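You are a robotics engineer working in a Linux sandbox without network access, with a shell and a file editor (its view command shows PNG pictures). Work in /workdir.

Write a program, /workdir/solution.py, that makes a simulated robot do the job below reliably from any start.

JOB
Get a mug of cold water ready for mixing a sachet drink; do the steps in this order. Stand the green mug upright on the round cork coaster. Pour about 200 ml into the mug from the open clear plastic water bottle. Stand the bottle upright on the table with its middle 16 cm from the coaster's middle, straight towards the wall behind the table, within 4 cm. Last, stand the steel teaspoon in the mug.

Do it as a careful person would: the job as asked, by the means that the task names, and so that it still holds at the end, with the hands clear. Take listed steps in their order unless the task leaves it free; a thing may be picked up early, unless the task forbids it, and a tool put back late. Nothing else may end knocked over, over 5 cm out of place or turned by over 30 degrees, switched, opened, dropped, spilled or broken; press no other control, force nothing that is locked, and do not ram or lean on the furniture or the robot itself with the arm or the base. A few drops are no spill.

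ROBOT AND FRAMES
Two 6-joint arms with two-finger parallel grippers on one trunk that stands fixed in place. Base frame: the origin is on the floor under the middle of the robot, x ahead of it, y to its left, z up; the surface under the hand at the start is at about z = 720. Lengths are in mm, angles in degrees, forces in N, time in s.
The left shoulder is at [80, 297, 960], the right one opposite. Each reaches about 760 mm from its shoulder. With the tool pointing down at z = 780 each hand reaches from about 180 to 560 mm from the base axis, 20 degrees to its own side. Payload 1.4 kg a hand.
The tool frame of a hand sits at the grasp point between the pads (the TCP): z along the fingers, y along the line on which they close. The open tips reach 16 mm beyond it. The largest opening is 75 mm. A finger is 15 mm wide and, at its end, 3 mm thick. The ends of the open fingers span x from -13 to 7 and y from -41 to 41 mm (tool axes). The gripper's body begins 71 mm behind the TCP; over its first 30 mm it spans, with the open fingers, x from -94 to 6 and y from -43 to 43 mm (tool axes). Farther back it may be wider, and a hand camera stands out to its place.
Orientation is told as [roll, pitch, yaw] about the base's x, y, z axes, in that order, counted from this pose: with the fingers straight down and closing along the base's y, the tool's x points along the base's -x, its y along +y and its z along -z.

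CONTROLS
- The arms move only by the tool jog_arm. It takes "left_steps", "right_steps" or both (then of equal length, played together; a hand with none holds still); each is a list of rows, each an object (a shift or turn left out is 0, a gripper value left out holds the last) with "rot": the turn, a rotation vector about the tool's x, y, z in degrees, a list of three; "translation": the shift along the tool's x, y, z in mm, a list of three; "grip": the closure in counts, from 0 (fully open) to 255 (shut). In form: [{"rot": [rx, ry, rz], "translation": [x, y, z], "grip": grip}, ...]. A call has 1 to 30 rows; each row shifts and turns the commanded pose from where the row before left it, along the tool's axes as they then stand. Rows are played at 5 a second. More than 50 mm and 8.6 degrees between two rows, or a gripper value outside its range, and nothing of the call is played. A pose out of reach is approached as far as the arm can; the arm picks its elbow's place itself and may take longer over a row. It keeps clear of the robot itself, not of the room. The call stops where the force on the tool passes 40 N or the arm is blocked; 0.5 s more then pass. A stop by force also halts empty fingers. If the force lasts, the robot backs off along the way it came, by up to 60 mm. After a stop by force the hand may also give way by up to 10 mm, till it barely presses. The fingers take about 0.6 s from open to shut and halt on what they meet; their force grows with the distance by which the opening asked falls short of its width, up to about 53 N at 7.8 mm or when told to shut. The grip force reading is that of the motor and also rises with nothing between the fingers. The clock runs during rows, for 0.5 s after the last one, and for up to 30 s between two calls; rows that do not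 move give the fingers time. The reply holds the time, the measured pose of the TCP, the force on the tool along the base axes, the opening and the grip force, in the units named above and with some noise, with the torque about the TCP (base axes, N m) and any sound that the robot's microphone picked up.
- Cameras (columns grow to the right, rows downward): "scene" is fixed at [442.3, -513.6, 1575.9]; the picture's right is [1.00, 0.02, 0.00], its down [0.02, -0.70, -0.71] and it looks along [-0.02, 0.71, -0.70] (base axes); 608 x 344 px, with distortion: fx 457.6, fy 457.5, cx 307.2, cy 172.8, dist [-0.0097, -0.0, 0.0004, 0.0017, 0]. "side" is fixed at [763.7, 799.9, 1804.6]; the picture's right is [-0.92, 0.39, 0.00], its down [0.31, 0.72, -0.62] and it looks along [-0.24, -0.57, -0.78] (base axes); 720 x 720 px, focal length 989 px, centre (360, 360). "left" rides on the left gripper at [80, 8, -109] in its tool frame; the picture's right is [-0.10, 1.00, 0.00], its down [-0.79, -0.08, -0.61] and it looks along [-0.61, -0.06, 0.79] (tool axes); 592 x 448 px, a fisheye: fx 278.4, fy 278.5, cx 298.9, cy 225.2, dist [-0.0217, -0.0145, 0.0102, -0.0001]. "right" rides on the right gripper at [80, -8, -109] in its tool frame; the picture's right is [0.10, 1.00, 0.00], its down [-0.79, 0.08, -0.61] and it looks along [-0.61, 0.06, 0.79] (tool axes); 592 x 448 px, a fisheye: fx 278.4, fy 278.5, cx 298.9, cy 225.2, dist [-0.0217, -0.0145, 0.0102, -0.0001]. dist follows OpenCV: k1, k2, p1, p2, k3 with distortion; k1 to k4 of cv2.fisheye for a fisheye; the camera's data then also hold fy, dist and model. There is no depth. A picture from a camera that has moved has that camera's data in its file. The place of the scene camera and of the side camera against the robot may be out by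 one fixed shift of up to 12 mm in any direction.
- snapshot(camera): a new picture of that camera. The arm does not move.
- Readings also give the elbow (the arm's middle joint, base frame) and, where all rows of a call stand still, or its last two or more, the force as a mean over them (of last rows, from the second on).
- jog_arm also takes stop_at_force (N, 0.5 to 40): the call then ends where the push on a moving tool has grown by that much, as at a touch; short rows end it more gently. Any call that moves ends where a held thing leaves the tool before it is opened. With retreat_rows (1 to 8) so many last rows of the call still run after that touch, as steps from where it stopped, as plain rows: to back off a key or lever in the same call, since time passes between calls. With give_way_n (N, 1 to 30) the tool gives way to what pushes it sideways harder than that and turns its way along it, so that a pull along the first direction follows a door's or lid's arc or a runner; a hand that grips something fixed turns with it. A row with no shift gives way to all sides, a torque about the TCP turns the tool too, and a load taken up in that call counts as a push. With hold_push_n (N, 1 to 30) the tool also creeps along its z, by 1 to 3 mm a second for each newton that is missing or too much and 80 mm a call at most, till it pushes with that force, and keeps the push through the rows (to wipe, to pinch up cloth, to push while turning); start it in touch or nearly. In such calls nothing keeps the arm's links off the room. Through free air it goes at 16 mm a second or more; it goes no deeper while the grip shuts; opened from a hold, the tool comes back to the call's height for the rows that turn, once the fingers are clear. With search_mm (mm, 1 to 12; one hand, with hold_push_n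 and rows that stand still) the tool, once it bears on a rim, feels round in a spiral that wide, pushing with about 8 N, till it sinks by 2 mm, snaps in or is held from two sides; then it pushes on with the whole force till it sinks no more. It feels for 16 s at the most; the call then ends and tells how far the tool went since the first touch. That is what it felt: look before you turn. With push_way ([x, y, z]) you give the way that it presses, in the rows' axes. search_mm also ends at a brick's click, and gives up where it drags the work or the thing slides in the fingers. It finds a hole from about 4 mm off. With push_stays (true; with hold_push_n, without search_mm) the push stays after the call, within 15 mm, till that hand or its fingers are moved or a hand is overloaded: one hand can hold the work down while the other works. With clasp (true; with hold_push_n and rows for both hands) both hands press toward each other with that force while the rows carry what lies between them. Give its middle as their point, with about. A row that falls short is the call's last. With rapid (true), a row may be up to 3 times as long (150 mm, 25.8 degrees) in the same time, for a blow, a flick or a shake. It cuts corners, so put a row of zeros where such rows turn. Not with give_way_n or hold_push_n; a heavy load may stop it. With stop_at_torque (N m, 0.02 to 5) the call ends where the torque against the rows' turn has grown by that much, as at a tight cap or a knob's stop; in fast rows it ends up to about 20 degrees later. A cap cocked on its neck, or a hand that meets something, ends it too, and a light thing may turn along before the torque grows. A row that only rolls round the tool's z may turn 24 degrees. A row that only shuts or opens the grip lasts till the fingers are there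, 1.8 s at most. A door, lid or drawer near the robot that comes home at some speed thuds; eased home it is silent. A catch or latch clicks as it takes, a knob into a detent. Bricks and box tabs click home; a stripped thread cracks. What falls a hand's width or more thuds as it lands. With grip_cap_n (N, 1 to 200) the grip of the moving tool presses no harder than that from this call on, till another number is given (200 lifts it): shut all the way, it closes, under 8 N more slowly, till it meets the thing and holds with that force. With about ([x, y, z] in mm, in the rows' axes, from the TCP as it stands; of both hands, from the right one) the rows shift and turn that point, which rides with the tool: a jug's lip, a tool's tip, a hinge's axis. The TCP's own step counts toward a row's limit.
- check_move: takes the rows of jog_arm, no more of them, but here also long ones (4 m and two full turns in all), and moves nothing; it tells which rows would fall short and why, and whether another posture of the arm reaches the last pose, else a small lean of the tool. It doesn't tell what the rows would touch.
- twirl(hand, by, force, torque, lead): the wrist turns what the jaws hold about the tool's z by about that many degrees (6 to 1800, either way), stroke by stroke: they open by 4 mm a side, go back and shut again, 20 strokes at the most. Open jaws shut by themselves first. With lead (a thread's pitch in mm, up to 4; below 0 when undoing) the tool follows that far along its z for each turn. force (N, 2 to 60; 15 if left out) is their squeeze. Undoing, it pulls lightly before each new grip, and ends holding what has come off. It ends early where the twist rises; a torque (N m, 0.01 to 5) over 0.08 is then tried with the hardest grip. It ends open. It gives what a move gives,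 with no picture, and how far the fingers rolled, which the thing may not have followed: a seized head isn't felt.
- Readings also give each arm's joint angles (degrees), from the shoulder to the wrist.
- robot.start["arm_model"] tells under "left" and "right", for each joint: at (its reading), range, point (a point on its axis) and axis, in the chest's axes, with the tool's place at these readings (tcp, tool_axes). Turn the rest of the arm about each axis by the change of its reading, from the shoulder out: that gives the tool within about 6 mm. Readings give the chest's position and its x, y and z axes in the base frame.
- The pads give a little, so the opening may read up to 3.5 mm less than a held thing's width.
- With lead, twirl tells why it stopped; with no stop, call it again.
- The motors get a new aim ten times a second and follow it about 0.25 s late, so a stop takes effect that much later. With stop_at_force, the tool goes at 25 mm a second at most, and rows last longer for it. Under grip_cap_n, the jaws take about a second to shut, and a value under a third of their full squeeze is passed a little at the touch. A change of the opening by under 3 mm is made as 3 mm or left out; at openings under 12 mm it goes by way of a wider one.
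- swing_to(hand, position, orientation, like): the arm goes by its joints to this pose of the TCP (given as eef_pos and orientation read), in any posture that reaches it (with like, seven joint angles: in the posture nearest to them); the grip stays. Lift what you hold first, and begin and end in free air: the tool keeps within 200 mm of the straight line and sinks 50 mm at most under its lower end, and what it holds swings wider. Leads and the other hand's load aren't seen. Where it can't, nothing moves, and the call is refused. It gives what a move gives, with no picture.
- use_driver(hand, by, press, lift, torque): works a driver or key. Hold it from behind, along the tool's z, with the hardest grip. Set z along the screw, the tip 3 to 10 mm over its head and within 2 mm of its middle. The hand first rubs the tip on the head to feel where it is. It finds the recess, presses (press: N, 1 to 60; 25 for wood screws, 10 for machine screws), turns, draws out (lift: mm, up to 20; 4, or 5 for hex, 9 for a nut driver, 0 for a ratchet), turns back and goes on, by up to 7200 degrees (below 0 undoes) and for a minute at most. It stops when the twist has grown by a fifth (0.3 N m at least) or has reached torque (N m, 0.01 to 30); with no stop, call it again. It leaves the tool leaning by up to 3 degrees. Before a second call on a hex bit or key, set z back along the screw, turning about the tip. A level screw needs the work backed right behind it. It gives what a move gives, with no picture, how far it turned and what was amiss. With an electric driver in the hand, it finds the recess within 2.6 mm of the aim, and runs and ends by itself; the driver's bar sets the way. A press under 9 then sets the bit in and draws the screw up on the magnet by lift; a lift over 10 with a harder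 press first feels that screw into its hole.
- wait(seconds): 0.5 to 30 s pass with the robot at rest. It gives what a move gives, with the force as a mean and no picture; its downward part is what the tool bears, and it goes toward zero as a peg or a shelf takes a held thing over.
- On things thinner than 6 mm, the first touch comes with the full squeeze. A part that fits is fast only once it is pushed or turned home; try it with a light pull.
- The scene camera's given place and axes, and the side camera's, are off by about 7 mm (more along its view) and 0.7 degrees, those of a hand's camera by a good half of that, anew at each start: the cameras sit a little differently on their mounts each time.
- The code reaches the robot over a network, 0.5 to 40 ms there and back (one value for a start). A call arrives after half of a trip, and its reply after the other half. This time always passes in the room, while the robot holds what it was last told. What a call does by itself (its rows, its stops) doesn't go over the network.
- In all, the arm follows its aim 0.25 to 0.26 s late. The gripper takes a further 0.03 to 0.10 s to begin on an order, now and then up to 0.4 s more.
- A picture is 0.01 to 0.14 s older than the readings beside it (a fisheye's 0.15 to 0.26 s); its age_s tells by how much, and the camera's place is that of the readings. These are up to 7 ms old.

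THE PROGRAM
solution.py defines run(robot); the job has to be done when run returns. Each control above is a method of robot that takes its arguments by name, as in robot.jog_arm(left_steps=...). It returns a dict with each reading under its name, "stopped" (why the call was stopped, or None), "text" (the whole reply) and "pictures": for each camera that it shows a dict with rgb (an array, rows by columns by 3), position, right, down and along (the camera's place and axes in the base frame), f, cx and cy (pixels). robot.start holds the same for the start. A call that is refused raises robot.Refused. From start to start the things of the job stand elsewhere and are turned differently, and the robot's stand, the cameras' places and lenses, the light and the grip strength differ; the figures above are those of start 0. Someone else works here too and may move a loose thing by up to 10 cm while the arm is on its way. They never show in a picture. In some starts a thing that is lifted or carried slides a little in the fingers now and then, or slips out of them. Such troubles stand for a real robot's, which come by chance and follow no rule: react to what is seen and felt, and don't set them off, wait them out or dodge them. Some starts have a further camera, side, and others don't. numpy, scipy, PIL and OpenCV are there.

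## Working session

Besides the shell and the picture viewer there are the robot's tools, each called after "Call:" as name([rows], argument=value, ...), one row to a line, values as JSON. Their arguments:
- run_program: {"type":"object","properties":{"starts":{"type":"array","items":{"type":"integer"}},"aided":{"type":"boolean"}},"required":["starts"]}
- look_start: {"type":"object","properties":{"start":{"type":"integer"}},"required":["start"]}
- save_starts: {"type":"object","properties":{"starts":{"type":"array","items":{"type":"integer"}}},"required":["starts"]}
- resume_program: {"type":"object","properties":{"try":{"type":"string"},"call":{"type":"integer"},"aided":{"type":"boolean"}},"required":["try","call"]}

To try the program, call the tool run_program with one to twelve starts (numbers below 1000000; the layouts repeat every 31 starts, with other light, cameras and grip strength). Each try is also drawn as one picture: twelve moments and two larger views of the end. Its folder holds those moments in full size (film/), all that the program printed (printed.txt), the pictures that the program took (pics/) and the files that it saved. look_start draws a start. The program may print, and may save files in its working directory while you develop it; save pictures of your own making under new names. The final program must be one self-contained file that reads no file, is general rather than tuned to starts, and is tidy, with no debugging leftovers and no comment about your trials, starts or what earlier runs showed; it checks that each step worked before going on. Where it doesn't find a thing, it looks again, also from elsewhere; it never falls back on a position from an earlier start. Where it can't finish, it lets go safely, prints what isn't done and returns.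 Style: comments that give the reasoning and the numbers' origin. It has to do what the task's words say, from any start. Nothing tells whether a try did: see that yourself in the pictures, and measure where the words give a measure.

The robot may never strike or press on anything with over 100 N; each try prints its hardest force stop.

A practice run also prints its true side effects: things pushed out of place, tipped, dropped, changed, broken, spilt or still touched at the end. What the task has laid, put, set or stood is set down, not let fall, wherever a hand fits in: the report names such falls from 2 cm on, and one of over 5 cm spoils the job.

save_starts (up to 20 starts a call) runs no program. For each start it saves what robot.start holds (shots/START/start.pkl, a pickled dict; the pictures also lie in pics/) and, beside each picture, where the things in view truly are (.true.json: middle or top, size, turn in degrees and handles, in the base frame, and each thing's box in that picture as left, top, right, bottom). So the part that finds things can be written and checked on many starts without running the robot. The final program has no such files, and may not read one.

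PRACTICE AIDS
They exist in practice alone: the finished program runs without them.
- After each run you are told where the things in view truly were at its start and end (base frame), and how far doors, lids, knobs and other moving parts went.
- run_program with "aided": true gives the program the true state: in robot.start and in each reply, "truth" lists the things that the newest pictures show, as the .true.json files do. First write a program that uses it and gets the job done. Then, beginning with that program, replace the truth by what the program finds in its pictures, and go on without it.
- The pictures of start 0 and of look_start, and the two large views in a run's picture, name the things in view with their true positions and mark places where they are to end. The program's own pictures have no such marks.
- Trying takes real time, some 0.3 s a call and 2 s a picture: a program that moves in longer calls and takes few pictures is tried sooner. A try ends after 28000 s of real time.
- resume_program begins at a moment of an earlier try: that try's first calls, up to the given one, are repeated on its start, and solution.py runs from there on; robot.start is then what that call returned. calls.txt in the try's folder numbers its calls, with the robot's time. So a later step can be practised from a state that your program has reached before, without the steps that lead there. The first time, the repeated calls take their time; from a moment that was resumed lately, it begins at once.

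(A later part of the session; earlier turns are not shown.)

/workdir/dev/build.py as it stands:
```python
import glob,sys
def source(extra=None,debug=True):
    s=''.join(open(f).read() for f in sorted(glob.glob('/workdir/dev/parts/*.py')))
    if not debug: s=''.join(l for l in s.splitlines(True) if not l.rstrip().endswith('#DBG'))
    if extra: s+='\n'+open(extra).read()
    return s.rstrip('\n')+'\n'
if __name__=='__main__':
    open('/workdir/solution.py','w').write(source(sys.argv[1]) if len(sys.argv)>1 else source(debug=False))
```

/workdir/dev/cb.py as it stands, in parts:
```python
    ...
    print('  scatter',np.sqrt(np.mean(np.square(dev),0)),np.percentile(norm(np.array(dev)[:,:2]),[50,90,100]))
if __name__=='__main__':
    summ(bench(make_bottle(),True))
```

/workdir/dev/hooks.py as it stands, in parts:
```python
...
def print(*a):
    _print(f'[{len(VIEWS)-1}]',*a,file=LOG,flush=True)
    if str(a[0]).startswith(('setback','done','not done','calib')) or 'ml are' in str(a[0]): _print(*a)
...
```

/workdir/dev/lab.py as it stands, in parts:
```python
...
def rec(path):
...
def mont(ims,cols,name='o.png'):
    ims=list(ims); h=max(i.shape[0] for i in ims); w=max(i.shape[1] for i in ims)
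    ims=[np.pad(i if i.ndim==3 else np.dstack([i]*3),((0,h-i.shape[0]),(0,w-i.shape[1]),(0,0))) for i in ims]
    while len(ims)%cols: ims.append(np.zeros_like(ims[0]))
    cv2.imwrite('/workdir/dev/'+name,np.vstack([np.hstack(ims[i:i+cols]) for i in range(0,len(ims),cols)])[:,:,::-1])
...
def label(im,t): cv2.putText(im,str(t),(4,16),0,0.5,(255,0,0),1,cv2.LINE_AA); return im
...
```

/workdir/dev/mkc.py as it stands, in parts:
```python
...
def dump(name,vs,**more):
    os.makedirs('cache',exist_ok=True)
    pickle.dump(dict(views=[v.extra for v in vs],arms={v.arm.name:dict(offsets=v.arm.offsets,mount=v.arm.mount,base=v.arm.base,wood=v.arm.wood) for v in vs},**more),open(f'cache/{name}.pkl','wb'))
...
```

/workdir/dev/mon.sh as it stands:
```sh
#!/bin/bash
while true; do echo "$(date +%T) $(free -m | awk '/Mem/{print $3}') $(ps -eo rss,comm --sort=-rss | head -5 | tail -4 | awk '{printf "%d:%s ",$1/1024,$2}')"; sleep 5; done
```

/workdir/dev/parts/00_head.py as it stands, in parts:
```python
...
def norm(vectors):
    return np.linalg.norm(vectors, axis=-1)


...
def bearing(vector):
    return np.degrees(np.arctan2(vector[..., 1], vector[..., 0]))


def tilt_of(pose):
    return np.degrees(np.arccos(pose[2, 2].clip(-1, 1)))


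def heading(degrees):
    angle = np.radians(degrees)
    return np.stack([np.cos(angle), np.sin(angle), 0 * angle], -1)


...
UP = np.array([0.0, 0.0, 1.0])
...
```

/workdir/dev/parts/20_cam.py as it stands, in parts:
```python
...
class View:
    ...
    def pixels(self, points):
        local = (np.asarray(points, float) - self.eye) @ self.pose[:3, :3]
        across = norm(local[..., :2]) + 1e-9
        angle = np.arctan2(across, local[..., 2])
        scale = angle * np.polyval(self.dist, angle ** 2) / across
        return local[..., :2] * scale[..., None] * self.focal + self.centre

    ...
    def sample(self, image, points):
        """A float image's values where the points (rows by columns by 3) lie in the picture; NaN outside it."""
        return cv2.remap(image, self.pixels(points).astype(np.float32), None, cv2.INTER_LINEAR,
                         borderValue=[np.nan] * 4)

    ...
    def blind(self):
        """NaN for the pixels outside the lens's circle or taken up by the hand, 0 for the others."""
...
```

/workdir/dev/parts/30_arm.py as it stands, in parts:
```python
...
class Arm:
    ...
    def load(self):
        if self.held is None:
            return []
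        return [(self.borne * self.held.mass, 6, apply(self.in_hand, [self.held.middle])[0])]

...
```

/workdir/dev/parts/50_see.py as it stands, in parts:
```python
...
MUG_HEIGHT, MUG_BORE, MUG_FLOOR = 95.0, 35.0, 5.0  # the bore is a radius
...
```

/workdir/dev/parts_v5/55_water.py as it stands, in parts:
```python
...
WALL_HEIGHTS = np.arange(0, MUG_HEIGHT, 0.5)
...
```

```bash
cd /workdir/dev; sort -k2 -n mon.txt | tail -3; for s in 16 5 24 28; do echo == $s; grep -vE "spot (coaster|mug|bottle|spoon) . (6|22|20) " ../runs/024_start$s/log.txt | grep -E "tilt|step|hold|closed|setback|==|pour|grasp" | cut -c1-110 | awk '{printf "%s | ", $0} /tilt|==/{print ""}'; done
```

```text
09:25:47 2565 588:python3.13 582:python3.13 582:python3.13 579:python3.13 
09:24:51 2566 587:python3.13 582:python3.13 582:python3.13 579:python3.13 
09:24:56 2566 588:python3.13 582:python3.13 582:python3.13 579:python3.13 
== 16
[-1] == look_round 0 1 | 
[21] == place_mug 100 44 | 
[23]   at grasp [ 0.1 -0.7 -0.3] [ 5.3 -3.3 -0.6] | [23]   closed 8.4 52.0 | [24] == look_round 178 46 | 
[30] == pour_water 217 49 | 
[35]   at grasp [-0.3 -0.2  0.1] [ 0.6 -0.8  1.2] | [35]   closed 59.0 12.7 | [37]   hold [ 0.  -0.   0.2 -0. ] 0.97 58.4 | [37] pour 105.0 -45.0 34 | [39]    step 15.5 0.012 | [39]   tilt 0.0 0.2 water 0 | 
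[40]   hold [-0.1 -0.   0.4 -0. ] 0.93 58.6 | [41]    step 40.5 0.008 | [41]   tilt 45.1 45.3 water 0 | 
[42]   hold [-0.2  0.1 -0.4  0. ] 0.94 58.6 | [43]    step 85.5 0.01 | [43]   tilt 69.4 69.7 water 0 | 
[44]   hold [-0.1  0.1 -0.6 -0. ] 0.95 58.6 | [45]    step 81.0 0.009 | [45]   tilt 71.8 71.9 water 0 | 
[46]   hold [-0.2  0.1 -0.8  0. ] 0.95 58.6 | [47]    step 85.5 0.018 | [47]   tilt 74.2 74.1 water 0 | 
[48]   hold [-0.1  0.1 -0.8 -0. ] 0.93 58.6 | [49]    step 85.5 0.006 | [49]   tilt 76.7 76.5 water 0 | 
[50]   hold [-0.2  0.1 -0.8  0. ] 0.93 58.6 | [51]    step 13.5 0.04 | [51]   tilt 79.2 79.3 water 0 | 
[52]   hold [-0.2  0.1 -0.7 -0. ] 0.94 58.6 | [53]    step 21.0 0.081 | [53]   tilt 81.7 81.7 water 62 | 
[54]   hold [-0.3  0.3 -1.1 -0.1] 0.94 58.6 | [55]    step 38.0 0.084 | [55]   tilt 84.0 83.8 water 127 | 
[56]   hold [-0.2  0.3 -0.9 -0.1] 0.94 58.4 | [57]    step 50.5 0.079 | [57]   tilt 86.6 86.4 water 175 | 
[58]   hold [-0.2  0.1 -0.6 -0.1] 0.94 58.4 | [59]    step 59.5 0.087 | [59]   tilt 87.7 87.8 water 210 | 
[60]    step 60.5 0.097 | [60]   tilt 0.0 0.1 water 214 | 
[60] == stand_bottle 360 73 | 
[61]   hold [-0.   0.   0.1 -0. ] 0.96 58.4 | [62]   hold [-0.   0.   0.2  0. ] 0.94 58.4 | [62] == look_round 384 76 | 
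[68] == stand_spoon 421 81 | 
[68] == shift_spoon 421 81 | 
[70]   at grasp [-2.4  0.6  3.6] [-0.2 -1.3  6.9] | [70]   closed 5.9 52.3 | [70] == look_round 468 84 | 
[78]   at grasp [-2.  -0.3  0.7] [-6.4 -2.   4.4] | [78]   closed 7.3 52.4 | [79] == look_round 557 90 | 
== 5
[-1] == look_round 0 0 | 
[21] == place_mug 97 40 | 
[23]   at grasp [ 0.  -0.6  1.3] [ 7.2  2.6 -1.8] | [23]   closed 8.6 58.0 | [24] == look_round 174 42 | 
[30] == pour_water 215 45 | 
[35]   at grasp [ 0.1  0.3 -0.1] [-0.2 -0.7  2.8] | [35]   closed 58.9 10.3 | [37]   hold [ 0.1  0.  -0.1 -0. ] 0.99 58.9 | [37] pour -15.0 45.0 30 | [39]    step 61.5 0.006 | [39]   tilt 0.0 0.1 water 0 | 
[40]   hold [ 0.9 -0.4  0.5  0.5] 0.94 58.9 | [41]    step 15.0 0.011 | [41]   tilt 45.4 45.8 water 0 | 
[42]   hold [ 2.3  0.8 -3.3  1.6] 0.92 57.7 | [43]    step 14.0 0.019 | [43]   tilt 67.4 67.5 water 0 | 
[44]   hold [ 2.3  0.7 -3.2  1.7] 0.91 57.7 | [45]    step 81.5 0.027 | [45]   tilt 69.9 70.1 water 0 | 
[46]   hold [ 2.4  0.7 -3.2  1.7] 0.91 57.7 | [47]    step 80.0 0.022 | [47]   tilt 72.4 72.6 water 0 | 
[48]   hold [ 2.6  0.6 -3.1  1.8] 0.91 57.7 | [49]    step 79.0 0.026 | [49]   tilt 75.0 75.1 water 0 | 
[50]   hold [ 2.7  0.5 -2.9  1.9] 0.9 57.7 | [51]    step 80.5 0.033 | [51]   tilt 77.6 78.0 water 0 | 
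[52]   hold [ 2.8  0.4 -2.7  2. ] 0.9 57.7 | [53]    step 75.0 0.014 | [53]   tilt 80.2 80.5 water 0 | 
[54]   hold [ 2.8  0.5 -2.8  2.1] 0.9 57.7 | [55]    step 11.0 0.061 | [55]   tilt 82.7 83.1 water 23 | 
[56]   hold [ 2.8  0.5 -2.8  2.1] 0.9 57.7 | [57]    step 24.0 0.083 | [57]   tilt 85.2 85.8 water 73 | 
[58]   hold [ 2.7  0.6 -3.   2.1] 0.89 57.7 | [59]    step 39.0 0.095 | [59]   tilt 87.5 87.8 water 131 | 
[60]   hold [ 2.6  0.7 -3.2  2.1] 0.9 57.7 | [61]    step 52.5 0.071 | [61]   tilt 89.9 90.4 water 183 | 
[62]   hold [ 2.6  0.6 -3.   2.1] 0.9 57.7 | [63]    step 61.5 0.097 | [63]   tilt 90.6 91.2 water 217 | 
[64]    step 60.5 0.107 | [64]   tilt 0.0 0.2 water 214 | 
[64] == stand_bottle 374 70 | 
[65]   hold [ 2.6  0.6 -2.7  2. ] 0.93 57.7 | [66]   hold [ 2.5  0.6 -3.2  2. ] 0.93 57.7 | [66] == look_round 404 72 | 
[72] == stand_spoon 440 76 | 
[72] == shift_spoon 440 76 | 
[73] setback: the spoon has been moved | [73] == sort_out 452 77 | 
[73] == look_round 458 77 | 
[79] == stand_spoon 493 81 | 
[79] == shift_spoon 493 81 | 
[81]   at grasp [0.6 1.9 0.8] [-0.8  0.5  4.5] | [81]   closed 5.1 58.5 | [81] == look_round 540 84 | 
[89]   at grasp [ 0.4 -0.7 -0.4] [0.2 0.  4.7] | [89]   closed 7.0 57.5 | [90] == look_round 630 89 | 
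== 24
[-1] == look_round 0 1 | 
[21] == place_mug 98 42 | 
[23]   at grasp [-3.7  0.8 -1.1] [-10.3  -6.1   2.3] | [23]   closed 6.5 57.4 | [24] == look_round 182 44 | 
[30] == pour_water 223 48 | 
[35]   at grasp [ 1.1  0.6 -0.4] [ 2.7 -3.7  0.2] | [35]   closed 59.1 10.5 | [37]   hold [ 0.1 -0.2  0.3  0.1] 0.97 59.1 | [37] pour -105.0 45.0 27 | [39]    step 43.5 0.01 | [39]   tilt 0.0 0.2 water 0 | 
[40]   hold [ 0.2 -0.3  0.2  0. ] 0.92 59.4 | [41]    step 10.0 0.071 | [41]   tilt 44.9 45.2 water 19 | 
[42]   hold [ 0.2 -0.3  0.1  0. ] 0.87 59.4 | [43]    step 19.5 0.08 | [43]   tilt 69.9 69.9 water 56 | 
[44]   hold [ 0.2 -0.2  0.1  0.1] 0.87 59.4 | [45]    step 20.5 0.084 | [45]   tilt 72.4 72.4 water 60 | 
[46]   hold [ 0.1 -0.2 -0.   0.1] 0.89 59.4 | [47]    step 21.5 0.084 | [47]   tilt 74.8 74.9 water 63 | 
[48]   hold [ 0.1 -0.1 -0.1  0. ] 0.9 59.4 | [49]    step 20.5 0.108 | [49]   tilt 77.3 77.3 water 60 | 
[50]   hold [ 0.1 -0.2 -0.4  0. ] 0.89 59.4 | [51]    step 19.5 0.058 | [51]   tilt 79.6 79.4 water 56 | 
[52]   hold [ 0.2 -0.2 -0.3 -0. ] 0.88 59.4 | [53]    step 21.5 0.15 | [53]   tilt 82.1 82.3 water 63 | 
[54]   hold [ 0.1 -0.1 -0.6 -0.1] 0.89 59.4 | [55]    step 31.5 0.153 | [55]   tilt 84.4 84.6 water 102 | 
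[56]   hold [ 0.2 -0.3 -0.7  0.1] 0.88 59.4 | [57]    step 49.0 0.109 | [57]   tilt 86.9 87.1 water 169 | 
[58]   hold [ 0.2 -0.3 -0.9  0.1] 0.88 59.4 | [59]    step 55.5 0.097 | [59]   tilt 87.8 87.7 water 194 | 
[60]    step 55.5 0.105 | [60]   tilt 0.0 0.1 water 194 | 
[60] == stand_bottle 374 73 | 
[61]   hold [ 0.3 -0.2 -0.1 -0. ] 0.94 59.1 | [62]   hold [ 0.3 -0.3 -0.4  0. ] 0.93 59.1 | [62] == look_round 399 75 | 
[68] == stand_spoon 435 80 | 
[68] == shift_spoon 435 80 | 
[70]   at grasp [1.  0.7 1.2] [-3.9  0.8 10.5] | [70]   closed 5.4 58.2 | [70] == look_round 479 82 | 
[78]   at grasp [-4.   0.3  5.2] [-6.4  1.3 17. ] | [78]   closed 5.9 57.8 | [79] == look_round 568 90 | 
== 28
[-1] == look_round 0 0 | 
[21] == place_mug 100 41 | 
[23]   at grasp [ 0.1  0.4 -0.7] [ 1.9 -1.2 -0.4] | [23]   closed 6.7 59.7 | [24] == look_round 173 43 | 
[30] == pour_water 213 46 | 
[35]   at grasp [-0.2 -0.7  0.6] [ 2.7  1.4 -2.6] | [35]   closed 57.6 13.7 | [37]   hold [ 0.1 -0.   0.2  0.1] 0.97 57.4 | [37] pour 120.0 -45.0 34 | [39]    step 17.5 0.031 | [39]   tilt 0.0 0.2 water 0 | 
[40]   hold [ 0.3 -0.2  0.4  0. ] 0.94 57.4 | [41]    step 15.5 0.032 | [41]   tilt 45.2 45.6 water 0 | 
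[42]   hold [ 0.5 -0.4  0.7  0.1] 0.95 57.6 | [43]    step 23.0 0.012 | [43]   tilt 70.1 70.1 water 0 | 
[44]   hold [ 0.4 -0.3  0.4  0.1] 0.94 57.6 | [45]    step 27.5 0.022 | [45]   tilt 72.5 72.5 water 0 | 
[46]   hold [ 0.4 -0.3  0.3  0.1] 0.94 57.4 | [47]    step 17.0 0.025 | [47]   tilt 74.9 74.7 water 0 | 
[48]   hold [ 0.4 -0.2 -0.1  0.3] 0.94 57.4 | [49]    step 17.0 0.033 | [49]   tilt 77.1 77.3 water 0 | 
[50]   hold [ 0.4 -0.2 -0.1  0.3] 0.94 57.4 | [51]    step 20.5 0.027 | [51]   tilt 79.6 79.7 water 0 | 
[52]   hold [ 0.5 -0.2 -0.1  0.3] 0.94 57.4 | [53]    step 16.0 0.036 | [53]   tilt 82.1 82.2 water 0 | 
[54]   hold [ 0.6 -0.2 -0.2  0.5] 0.93 57.4 | [55]    step 26.5 0.071 | [55]   tilt 84.6 84.8 water 83 | 
[56]   hold [ 0.6 -0.2 -0.2  0.4] 0.93 57.4 | [57]    step 39.5 0.094 | [57]   tilt 87.0 87.4 water 133 | 
[58]   hold [ 0.6 -0.2 -0.1  0.5] 0.92 57.4 | [59]    step 52.0 0.1 | [59]   tilt 89.5 89.4 water 181 | 
[60]   hold [ 0.6 -0.2 -0.1  0.5] 0.93 57.4 | [61]    step 55.5 0.113 | [61]   tilt 90.2 89.9 water 194 | 
[62]    step 55.0 0.117 | [62]   tilt 0.0 0.8 water 192 | 
[62] == stand_bottle 365 73 | 
[63]   hold [ 0.7 -0.3  0.2  0.5] 0.93 57.4 | [64]   hold [ 0.8 -0.4  0.8  0.5] 0.93 57.4 | [64] == look_round 392 76 | 
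[70] == stand_spoon 429 80 | 
[70] == shift_spoon 429 80 | 
[72]   at grasp [ 0.4 -1.6  3. ] [-2.2 -0.1  0.9] | [72]   closed 5.3 59.6 | [72] == look_round 473 83 | 
[80]   at grasp [-3.7 -0.2  4.8] [-6.7 -0.1  1.8] | [80]   closed 7.7 60.0 | [81] == look_round 564 90 | 
```

View /workdir/runs/024_start16/film.png

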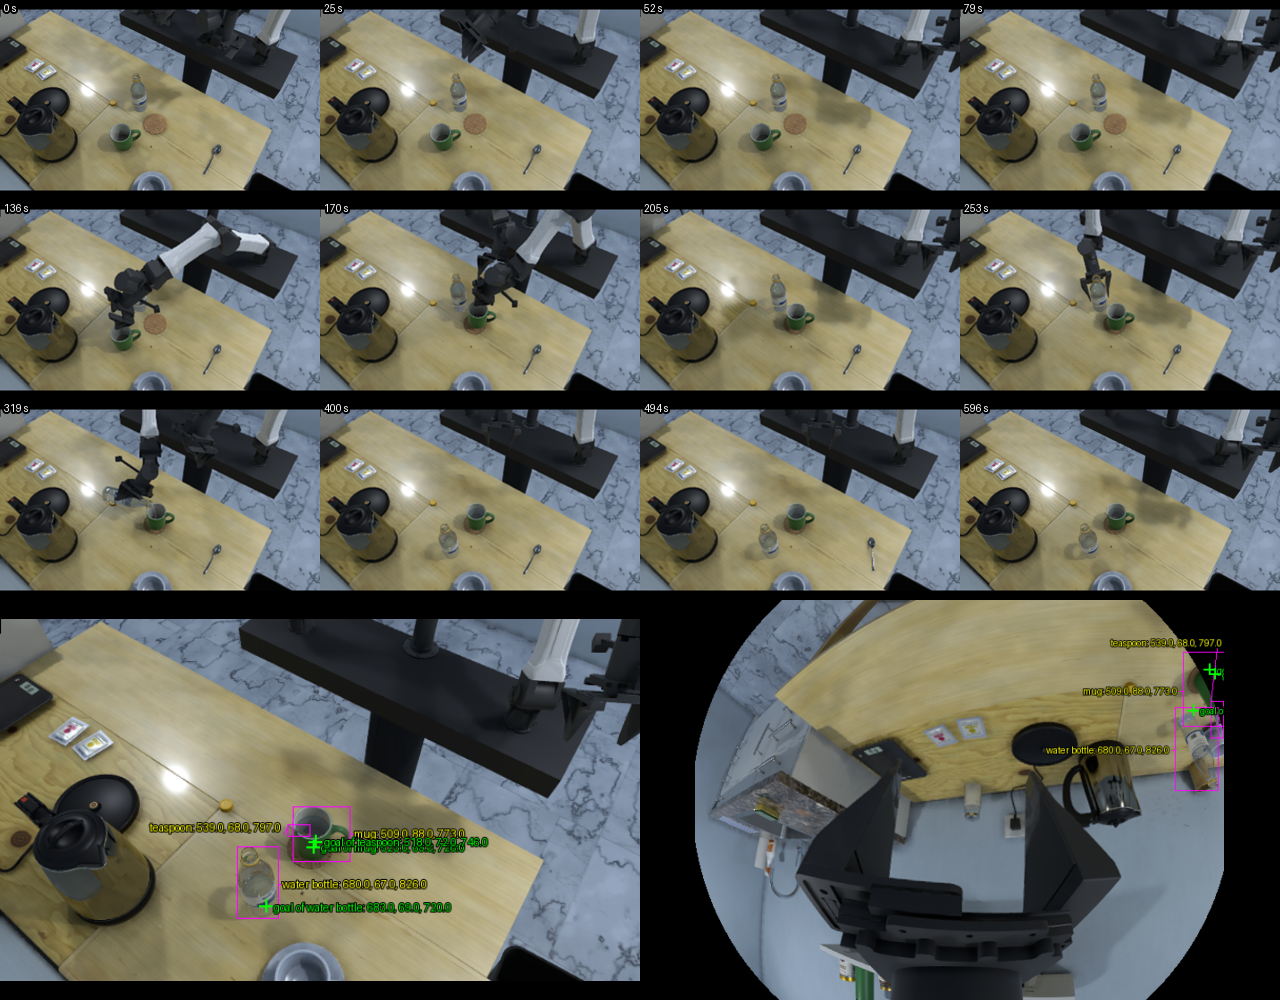

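```bash
cd /workdir/dev; pkill mon.sh; cat > w4.py <<'EOF'
from lab import *
import warnings; warnings.simplefilter('ignore')
def wall(v,c,img):
    around = heading(bearing(c - v.eye) + np.arange(-75, 76, 2.5))
    rays = c + MUG_BORE * around + WALL_HEIGHTS[:, None, None] * UP - v.eye
    eye = v.eye - c - MUG_HEIGHT * UP
    entries = eye - rays * eye[2] / rays[..., 2:]
    W=v.sample(img+v.blind[...,None],v.eye+rays)
    seen=((entries @ eye < 0) | (norm(entries) < MUG_BORE - 2.5))
    return np.where(seen[...,None],W,np.nan)
def extract(r):
    """small crops of all water views"""
    D,arms,V=rec(r); out=[]
    for i,v in enumerate(V[:-1]):
        e=v.extra
        if e['tag']=='pour_water' and e['other'][0]=='bottle' and not e['held']:
            c=V[i+1].extra['things']['mug'][:3,3]
            u=v.pixels(c+70*UP).round().astype(int); crop=np.pad(v.rgb,((70,70),(70,70),(0,0)))[u[1]:u[1]+140,u[0]:u[0]+140]
            out.append(dict(i=i,W=wall(v,c,v.logs),crop=crop,tilt=tilt_of(e['other'][1]),eye=v.eye-c))
    return out
if __name__=='__main__':
    import os
    for r in sys.argv[1:]:
        try: pickle.dump(extract(r),open(f'cache/w_{r}.pkl','wb'))
        except Exception as e: print(r,repr(e))
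EOF
for r in 024_start24 024_start16 024_start5 024_start28 017_start0 017_start7 017_start12 017_start13 016_start0 016_start1 016_start2 016_start5; do python w4.py $r; done
cat > w5.py <<'EOF'
from lab import *
import warnings; warnings.simplefilter('ignore')
ims=[]
for r in sys.argv[1].split(','):
    L=pickle.load(open(f'cache/w_{r}.pkl','rb'))
    for d in L[eval(sys.argv[2]) if len(sys.argv)>2 else slice(None)]:
        W=d['W']; a=cv2.resize(d['crop'][25:115,25:115],(180,180),interpolation=cv2.INTER_CUBIC)
        rgb=np.exp(W); b=np.uint8(np.nan_to_num(rgb*230/np.nanpercentile(rgb,97)).clip(0,255))[::-1]
        B=W[...,2]-W[...,0]; c=np.uint8(np.nan_to_num(128+(B-np.nanmedian(L[0]['W'][...,2]-L[0]['W'][...,0]))*450).clip(0,255))[::-1]
        im=np.vstack([a,np.hstack([cv2.resize(b,(90,190)),cv2.resize(np.dstack([c]*3),(90,190))])])
        ims.append(label(im,f"{d['i']} {d['tilt']:.0f}"))
mont(ims,7)
EOF
python w5.py 024_start24
```

```text
(no output)
```

View /workdir/dev/o.png

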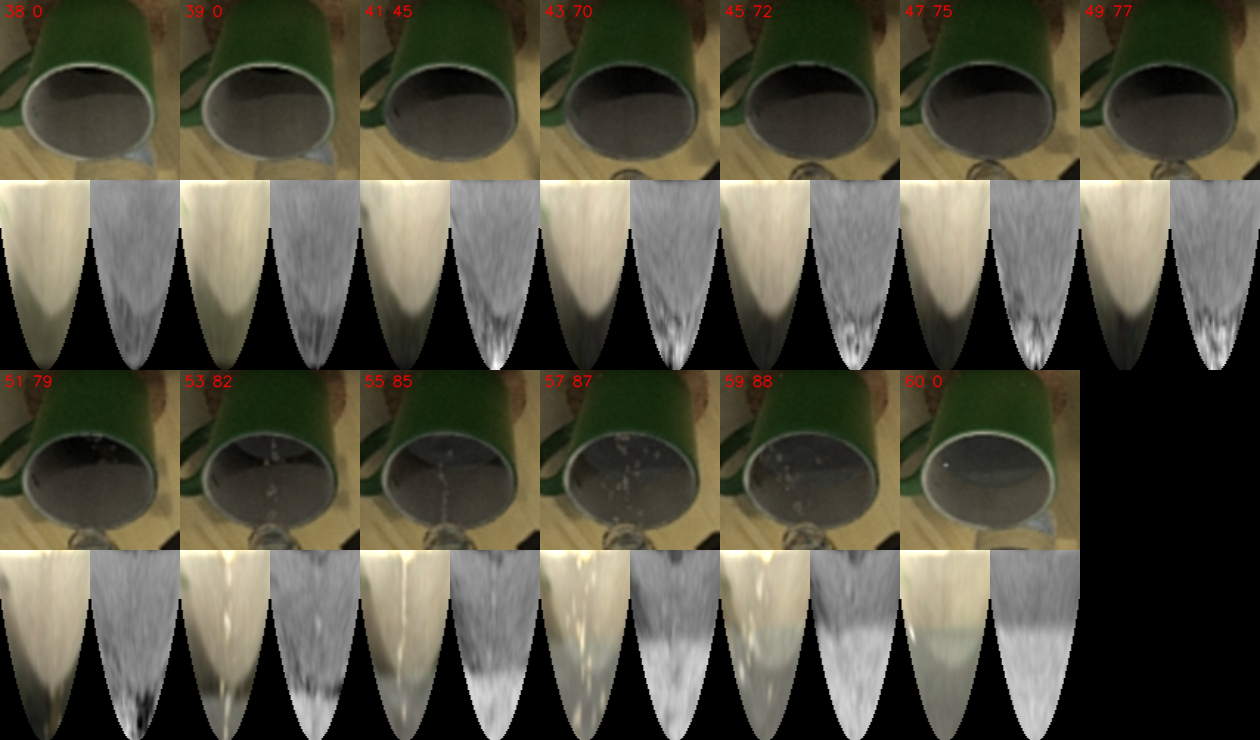

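```bash
cd /workdir/dev; ls cache/w_*; cat > w6.py <<'EOF'
from lab import *
import warnings; warnings.simplefilter('ignore')
def med(A,q=50): return np.where(np.isfinite(A).sum(1)>8,np.nanpercentile(A,q,axis=1),np.nan)
def step(b):
    ramp = np.sin(np.linspace(0, 2 * np.pi, 37))
    steps = np.nan_to_num(np.correlate(b, 2 * ramp / abs(ramp).sum(), "valid")); k=steps.argmax()
    far=abs(np.arange(len(steps))-k)>22
    return WALL_HEIGHTS[18+k],steps[k],steps[far].max()
def old(W): return med(W[...,2]-W[...,0])
def lin(W,p=1,q=50):
    rgb=np.exp(W)-4; top=np.nanmedian(rgb[140:176],(0,1)); rel=rgb/top
    return med((rel[...,2]-rel[...,0])/np.maximum(rel[...,0],p),q)
F=dict(old=(old,1),lin=(lin,1),lin0=(lin,0),lin7=(lambda W:lin(W,0.7),1),lin70=(lambda W:lin(W,0.7),0))
for f in sorted(glob.glob('cache/w_*.pkl')):
    L=pickle.load(open(f,'rb'))
    if len(L)<3: continue
    print(f, 'eye',L[0]['eye'].round(), 'top', np.nanmedian(np.exp(L[1]['W'][140:176]),(0,1)).round())
    for n,(g,dry) in F.items():
        d=np.nan_to_num(g(L[1]['W']))*dry
        print(f'  {n:6s}',' '.join('%2.0f:%3.0f/%-2.0f'%(a,b*1000,c*1000) for a,b,c in (step(g(x['W'])-d) for x in L[2:][-11:])))
EOF
python w6.py
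```

```text
cache/w_016_start0.pkl
cache/w_016_start1.pkl
cache/w_016_start2.pkl
cache/w_016_start5.pkl
cache/w_017_start0.pkl
cache/w_017_start12.pkl
cache/w_017_start13.pkl
cache/w_017_start7.pkl
cache/w_024_start16.pkl
cache/w_024_start24.pkl
cache/w_024_start28.pkl
cache/w_024_start5.pkl
cache/w_016_start0.pkl eye [-196.  196.  380.] top [105. 104. 100.]
  old     9: 82/12  9: 72/14  9: 82/5   9: 86/10  9: 73/14 12: 57/9  32:103/16 44:108/30 54:102/19 58:113/12 60:130/18
  lin     9: 31/6   9: 31/5   9: 37/3   9: 38/4   9: 31/6  15: 55/7  32: 70/14 44: 83/17 55: 83/7  58: 92/2  60:112/2 
  lin0    9: 31/9   9: 31/8   9: 37/7   9: 38/11  9: 31/12 15: 60/14 32: 73/15 44: 90/17 54: 84/7  58: 88/7  60:108/4 
  lin7    9: 45/8   9: 44/9   9: 53/3   9: 54/6   9: 44/10 15: 78/8  32: 99/17 44:110/25 54:106/10 58:120/4  59:140/4 
  lin70   9: 45/12  9: 44/11  9: 53/8   9: 54/12  9: 44/13 15: 84/15 32:103/19 44:117/25 54:107/10 58:116/12 59:135/8 
cache/w_016_start1.pkl eye [-198.  198.  381.] top [120. 123. 123.]
  old    30: 14/4  31:  8/4  28: 11/5  30: 12/3  28: 11/10 29: 11/6  28: 68/4  38: 82/4  51: 82/12 58: 91/17 58: 94/9 
  lin    31: 10/4  32:  5/4  28:  7/4  30:  8/3  64:  8/8  29:  8/6  28: 49/5  39: 59/3  51: 61/7  58: 71/8  58: 73/10
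  lin0   34:  9/2  38: 10/1  48:  5/4  48:  7/6  45:  6/5  52:  5/5  28: 44/10 39: 66/8  51: 67/3  58: 72/11 58: 74/5 
  lin7   31: 14/4  31:  8/4  28: 10/5  30: 11/3  28: 11/10 29: 11/7  28: 69/5  38: 86/4  51: 85/9  58: 98/15 58:100/14
  lin70  34: 11/0  37: 12/2  49:  6/5  33:  8/8  44:  6/6  32:  6/4  28: 62/11 38: 94/10 51: 92/2  58: 97/18 58: 99/6 
cache/w_016_start2.pkl eye [-92. 165. 290.] top [66. 67. 65.]
  old    38: 32/12 38: 33/11 36: 27/14 38: 37/9  38: 26/15 40: 30/9  30: 28/25 44: 82/31 54:136/11 58:133/9  58:136/3 
  lin    38: 11/8  39: 11/6  86: 10/7  38: 12/6  38:  9/6  41: 15/6  28: 32/10 42: 64/14 54:102/12 58:113/9  58:110/3 
  lin0   39: 37/15 40: 41/13 42: 35/13 40: 41/10 42: 38/12 42: 46/14 28: 41/32 42: 95/15 54:102/10 58:102/14 57:100/2 
  lin7   38: 15/12 39: 16/8  48: 10/10 38: 18/9  38: 12/7  40: 19/4  28: 37/15 42: 77/21 55:130/12 58:137/9  58:140/3 
  lin70  39: 53/19 40: 58/19 42: 51/19 40: 58/14 42: 55/18 42: 63/21 30: 52/45 42:121/19 54:125/13 58:116/17 57:119/7 
cache/w_016_start5.pkl eye [  4. 278. 382.] top [57. 56. 51.]
  old    26: 23/8  39: 29/22
  lin    26: 14/12 79: 25/19
  lin0   26: 33/13 36: 16/9 
  lin7   26: 18/14 39: 27/25
  lin70  26: 46/15 36: 23/10
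cache/w_017_start0.pkl eye [-126.  127.  306.] top [74. 74. 72.]
  old    24: 32/8  26: 27/17 23: 37/11 26: 29/6  25: 33/3  26: 26/8  22:103/6  36: 81/15 50: 93/19 56:118/6  56:114/9 
  lin    24: 10/5  26:  9/6  24: 14/6  26: 12/5  25: 15/3   9: 35/10 22: 61/4  35: 64/11 50: 74/11 56: 94/-1 56: 87/1 
  lin0   40:  8/7  44: 11/11 40: 14/12 42: 12/10 49: 13/13  9: 46/14 20: 62/11 35: 75/11 49: 89/2  56: 93/7  55: 88/6 
  lin7   24: 14/7  26: 14/10 24: 20/10 26: 17/6  25: 21/3   9: 50/15 22: 87/5  34: 91/14 49:102/18 56:127/-0 56:121/4 
  lin70  49: 11/11 12: 16/15 41: 18/17 42: 16/14 26: 18/16  9: 65/16 20: 88/13 35:107/15 49:121/8  56:124/11 55:120/8 
cache/w_017_start12.pkl eye [-193.  111.  427.] top [75. 74. 69.]
  old    14: 40/16 13: 24/14 12: 18/15 46: 25/13  9: 56/16 12: 77/17 34: 59/30 48: 62/26 52: 82/30 58: 92/39 58: 92/31
  lin    14: 17/9  58: 10/10 56: 13/7  46: 14/12  9: 26/16 12: 48/12 34: 43/12 49: 44/14 54: 62/10 58: 77/19 59: 76/9 
  lin0   38: 19/9  35: 13/7  53: 14/14 45: 21/15  9: 14/12 14: 37/17 34: 49/14 49: 52/9  52: 66/7  58: 68/8  58: 66/5 
  lin7   14: 25/12 14: 14/13 54: 17/10 46: 22/12  9: 37/19 12: 68/17 34: 58/18 49: 64/20 52: 88/17 58: 99/27 58: 99/13
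  lin70  38: 27/13 35: 18/7  31: 19/14 45: 29/15  9: 20/16 14: 53/25 34: 67/15 48: 68/14 52: 88/10 57: 87/12 58: 86/8 
cache/w_017_start13.pkl eye [-220.  127.  401.] top [78. 78. 72.]
  old    28: 17/16 58: 19/13 28: 21/11 28: 28/14 44: 20/17 14: 73/23 26: 97/10 42: 88/22 54: 90/24 58: 91/24 57: 96/26
  lin    58: 14/11 58: 19/10 27: 14/12 86: 14/14 44: 15/10 14: 48/16 26: 60/12 42: 68/22 54: 74/16 59: 80/12 58: 77/14
  lin0   39: 11/10 56: 12/7  86: 12/10 86: 18/10 44: 14/8  13: 43/16 26: 55/12 41: 68/17 53: 75/13 58: 71/11 56: 71/11
  lin7   58: 16/12 58: 19/13 27: 19/11 27: 20/14 44: 20/14 14: 68/22 26: 86/10 41: 97/28 53: 97/22 58: 98/18 57:103/19
  lin70  38: 12/10 57: 10/6  86: 12/12 86: 18/12 44: 16/11 13: 62/17 26: 79/12 41: 95/21 53: 96/18 58: 89/11 56: 96/14
cache/w_017_start7.pkl eye [-128. -227.  402.] top [95. 90. 76.]
  old    30: 32/11 14: 22/12 32: 22/10 14: 26/22 78: 10/0  18:166/16 30:147/33 42:107/34 58: 91/66 58: 98/46
  lin    30: 15/11 40: 10/9  33: 14/11 14: 13/12 78: 10/9  18: 79/16 30: 75/15 44: 70/18 58: 73/34 58: 74/16
  lin0   28:  8/6  62:  8/5  56:  6/4  28:  6/6  51:  3/3  18: 76/3  29: 67/5  44: 62/14 58: 74/13 58: 75/6 
  lin7   30: 21/11 14: 13/13 32: 19/11 14: 19/17 34: 12/11 18:113/17 30:107/16 43:103/23 58:100/50 58:106/23
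  lin70  28: 12/4  24:  7/7  19:  5/4  28:  8/8  86:  3/2  18:109/1  29: 96/7  44: 89/17 58:100/18 58:105/9 
cache/w_024_start16.pkl eye [-223.  132.  400.] top [119. 122. 121.]
  old    28: 14/8  27: 15/7  28: 15/8  86: 15/10 26: 15/6  14: 29/14 22: 84/6  38: 77/17 50: 87/14 60: 82/10 60: 92/24
  lin    29:  8/7  28:  8/6  28:  9/6  86: 15/5  26:  8/4  14: 17/9  22: 49/6  38: 51/5  51: 67/8  60: 67/10 61: 70/13
  lin0   33:  4/3  40:  3/3  34:  6/3  86: 12/3  22:  4/4  14: 22/7  22: 50/6  38: 56/5  52: 68/1  60: 68/7  60: 71/7 
  lin7   29: 11/8  27: 11/7  28: 12/7  86: 15/7  26: 11/6  14: 25/12 22: 70/6  38: 74/8  50: 93/10 59: 89/10 60: 99/19
  lin70  32:  5/4  86:  4/3  34:  6/3  86: 12/4  22:  6/3  14: 31/7  22: 71/7  38: 79/7  50: 93/4  59: 91/10 60:100/10
cache/w_024_start24.pkl eye [-105. -183.  347.] top [76. 72. 60.]
  old    10: 70/31 20: 85/35 20: 90/18 22: 90/33 20:114/17 20: 64/30 22:155/17 32:162/14 50:108/53 55: 99/60 56:107/67
  lin    34: 16/13 33: 20/20 22: 25/11 23: 22/19 22: 26/11 20: 19/18 20: 86/13 32:104/9  50: 86/17 56: 86/21 56: 88/25
  lin0   14: 15/4  19: 14/6  21: 18/14 21: 15/8  20: 20/10 20: 14/10 20: 80/6  33: 83/14 50: 87/20 56: 87/7  56: 88/5 
  lin7   34: 24/19 33: 29/28 22: 35/16 29: 32/19 22: 38/17 20: 27/25 20:121/19 32:148/10 49:118/25 55:111/30 55:119/36
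  lin70  14: 21/3  19: 21/6  21: 26/19 21: 21/7  20: 28/11 20: 20/10 20:112/5  33:116/15 49:117/29 55:110/10 55:119/8 
cache/w_024_start28.pkl eye [-87. 153. 307.] top [54. 56. 54.]
  old    66: 27/22 26: 33/28  9: 50/22 12: 19/18  9: 51/33  9:103/16 26: 85/32 40: 94/57 52: 99/42 56:108/40 54:111/37
  lin    64: 21/10 64: 21/15 62: 20/13 62: 17/7  24: 16/15  9: 52/11 25: 58/16 40: 68/21 52: 91/8  55: 99/10 54: 94/11
  lin0   48: 28/11 45: 22/13 42: 20/13 40: 28/12 40: 22/16  9: 43/25 24: 56/23 39: 92/13 51:111/4  54:107/11 54:105/3 
  lin7   66: 27/13 64: 25/21 25: 18/18 62: 15/10 24: 23/16  9: 72/13 25: 79/21 40: 95/29 51:110/12 55:115/11 54:121/12
  lin70  48: 34/13 45: 26/18 42: 22/17 40: 32/17 40: 27/23  9: 59/30 25: 76/24 39:119/17 51:135/8  54:125/15 54:135/5 
cache/w_024_start5.pkl eye [  2. 214. 348.] top [73. 72. 66.]
  old    82: 23/17 80: 16/12 78: 21/18 80: 28/17 73: 15/10 11: 59/16 24: 80/18 39: 98/24 53: 74/22 62: 91/14 60:102/14
  lin    82: 22/18 79: 15/14 78: 21/20 80: 25/21 40: 12/11 11: 66/12 24: 81/22 39:104/31 54: 79/22 61: 94/17 60:103/20
  lin0   56:  7/7  44:  9/5  50: 11/11 11: 10/10 56:  7/6  10: 62/9  24: 82/15 39: 95/19 53: 93/14 60: 91/18 60:102/9 
  lin7   82: 23/18 80: 16/14 78: 22/19 80: 27/19 72: 15/11 11: 65/17 24: 92/19 39:113/27 52: 88/27 61:108/18 60:112/16
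  lin70  42:  7/7  44: 10/6  51: 12/11 49: 11/10 56:  8/7  10: 62/10 24: 93/17 38:104/15 52:105/17 60:106/11 60:113/10
```

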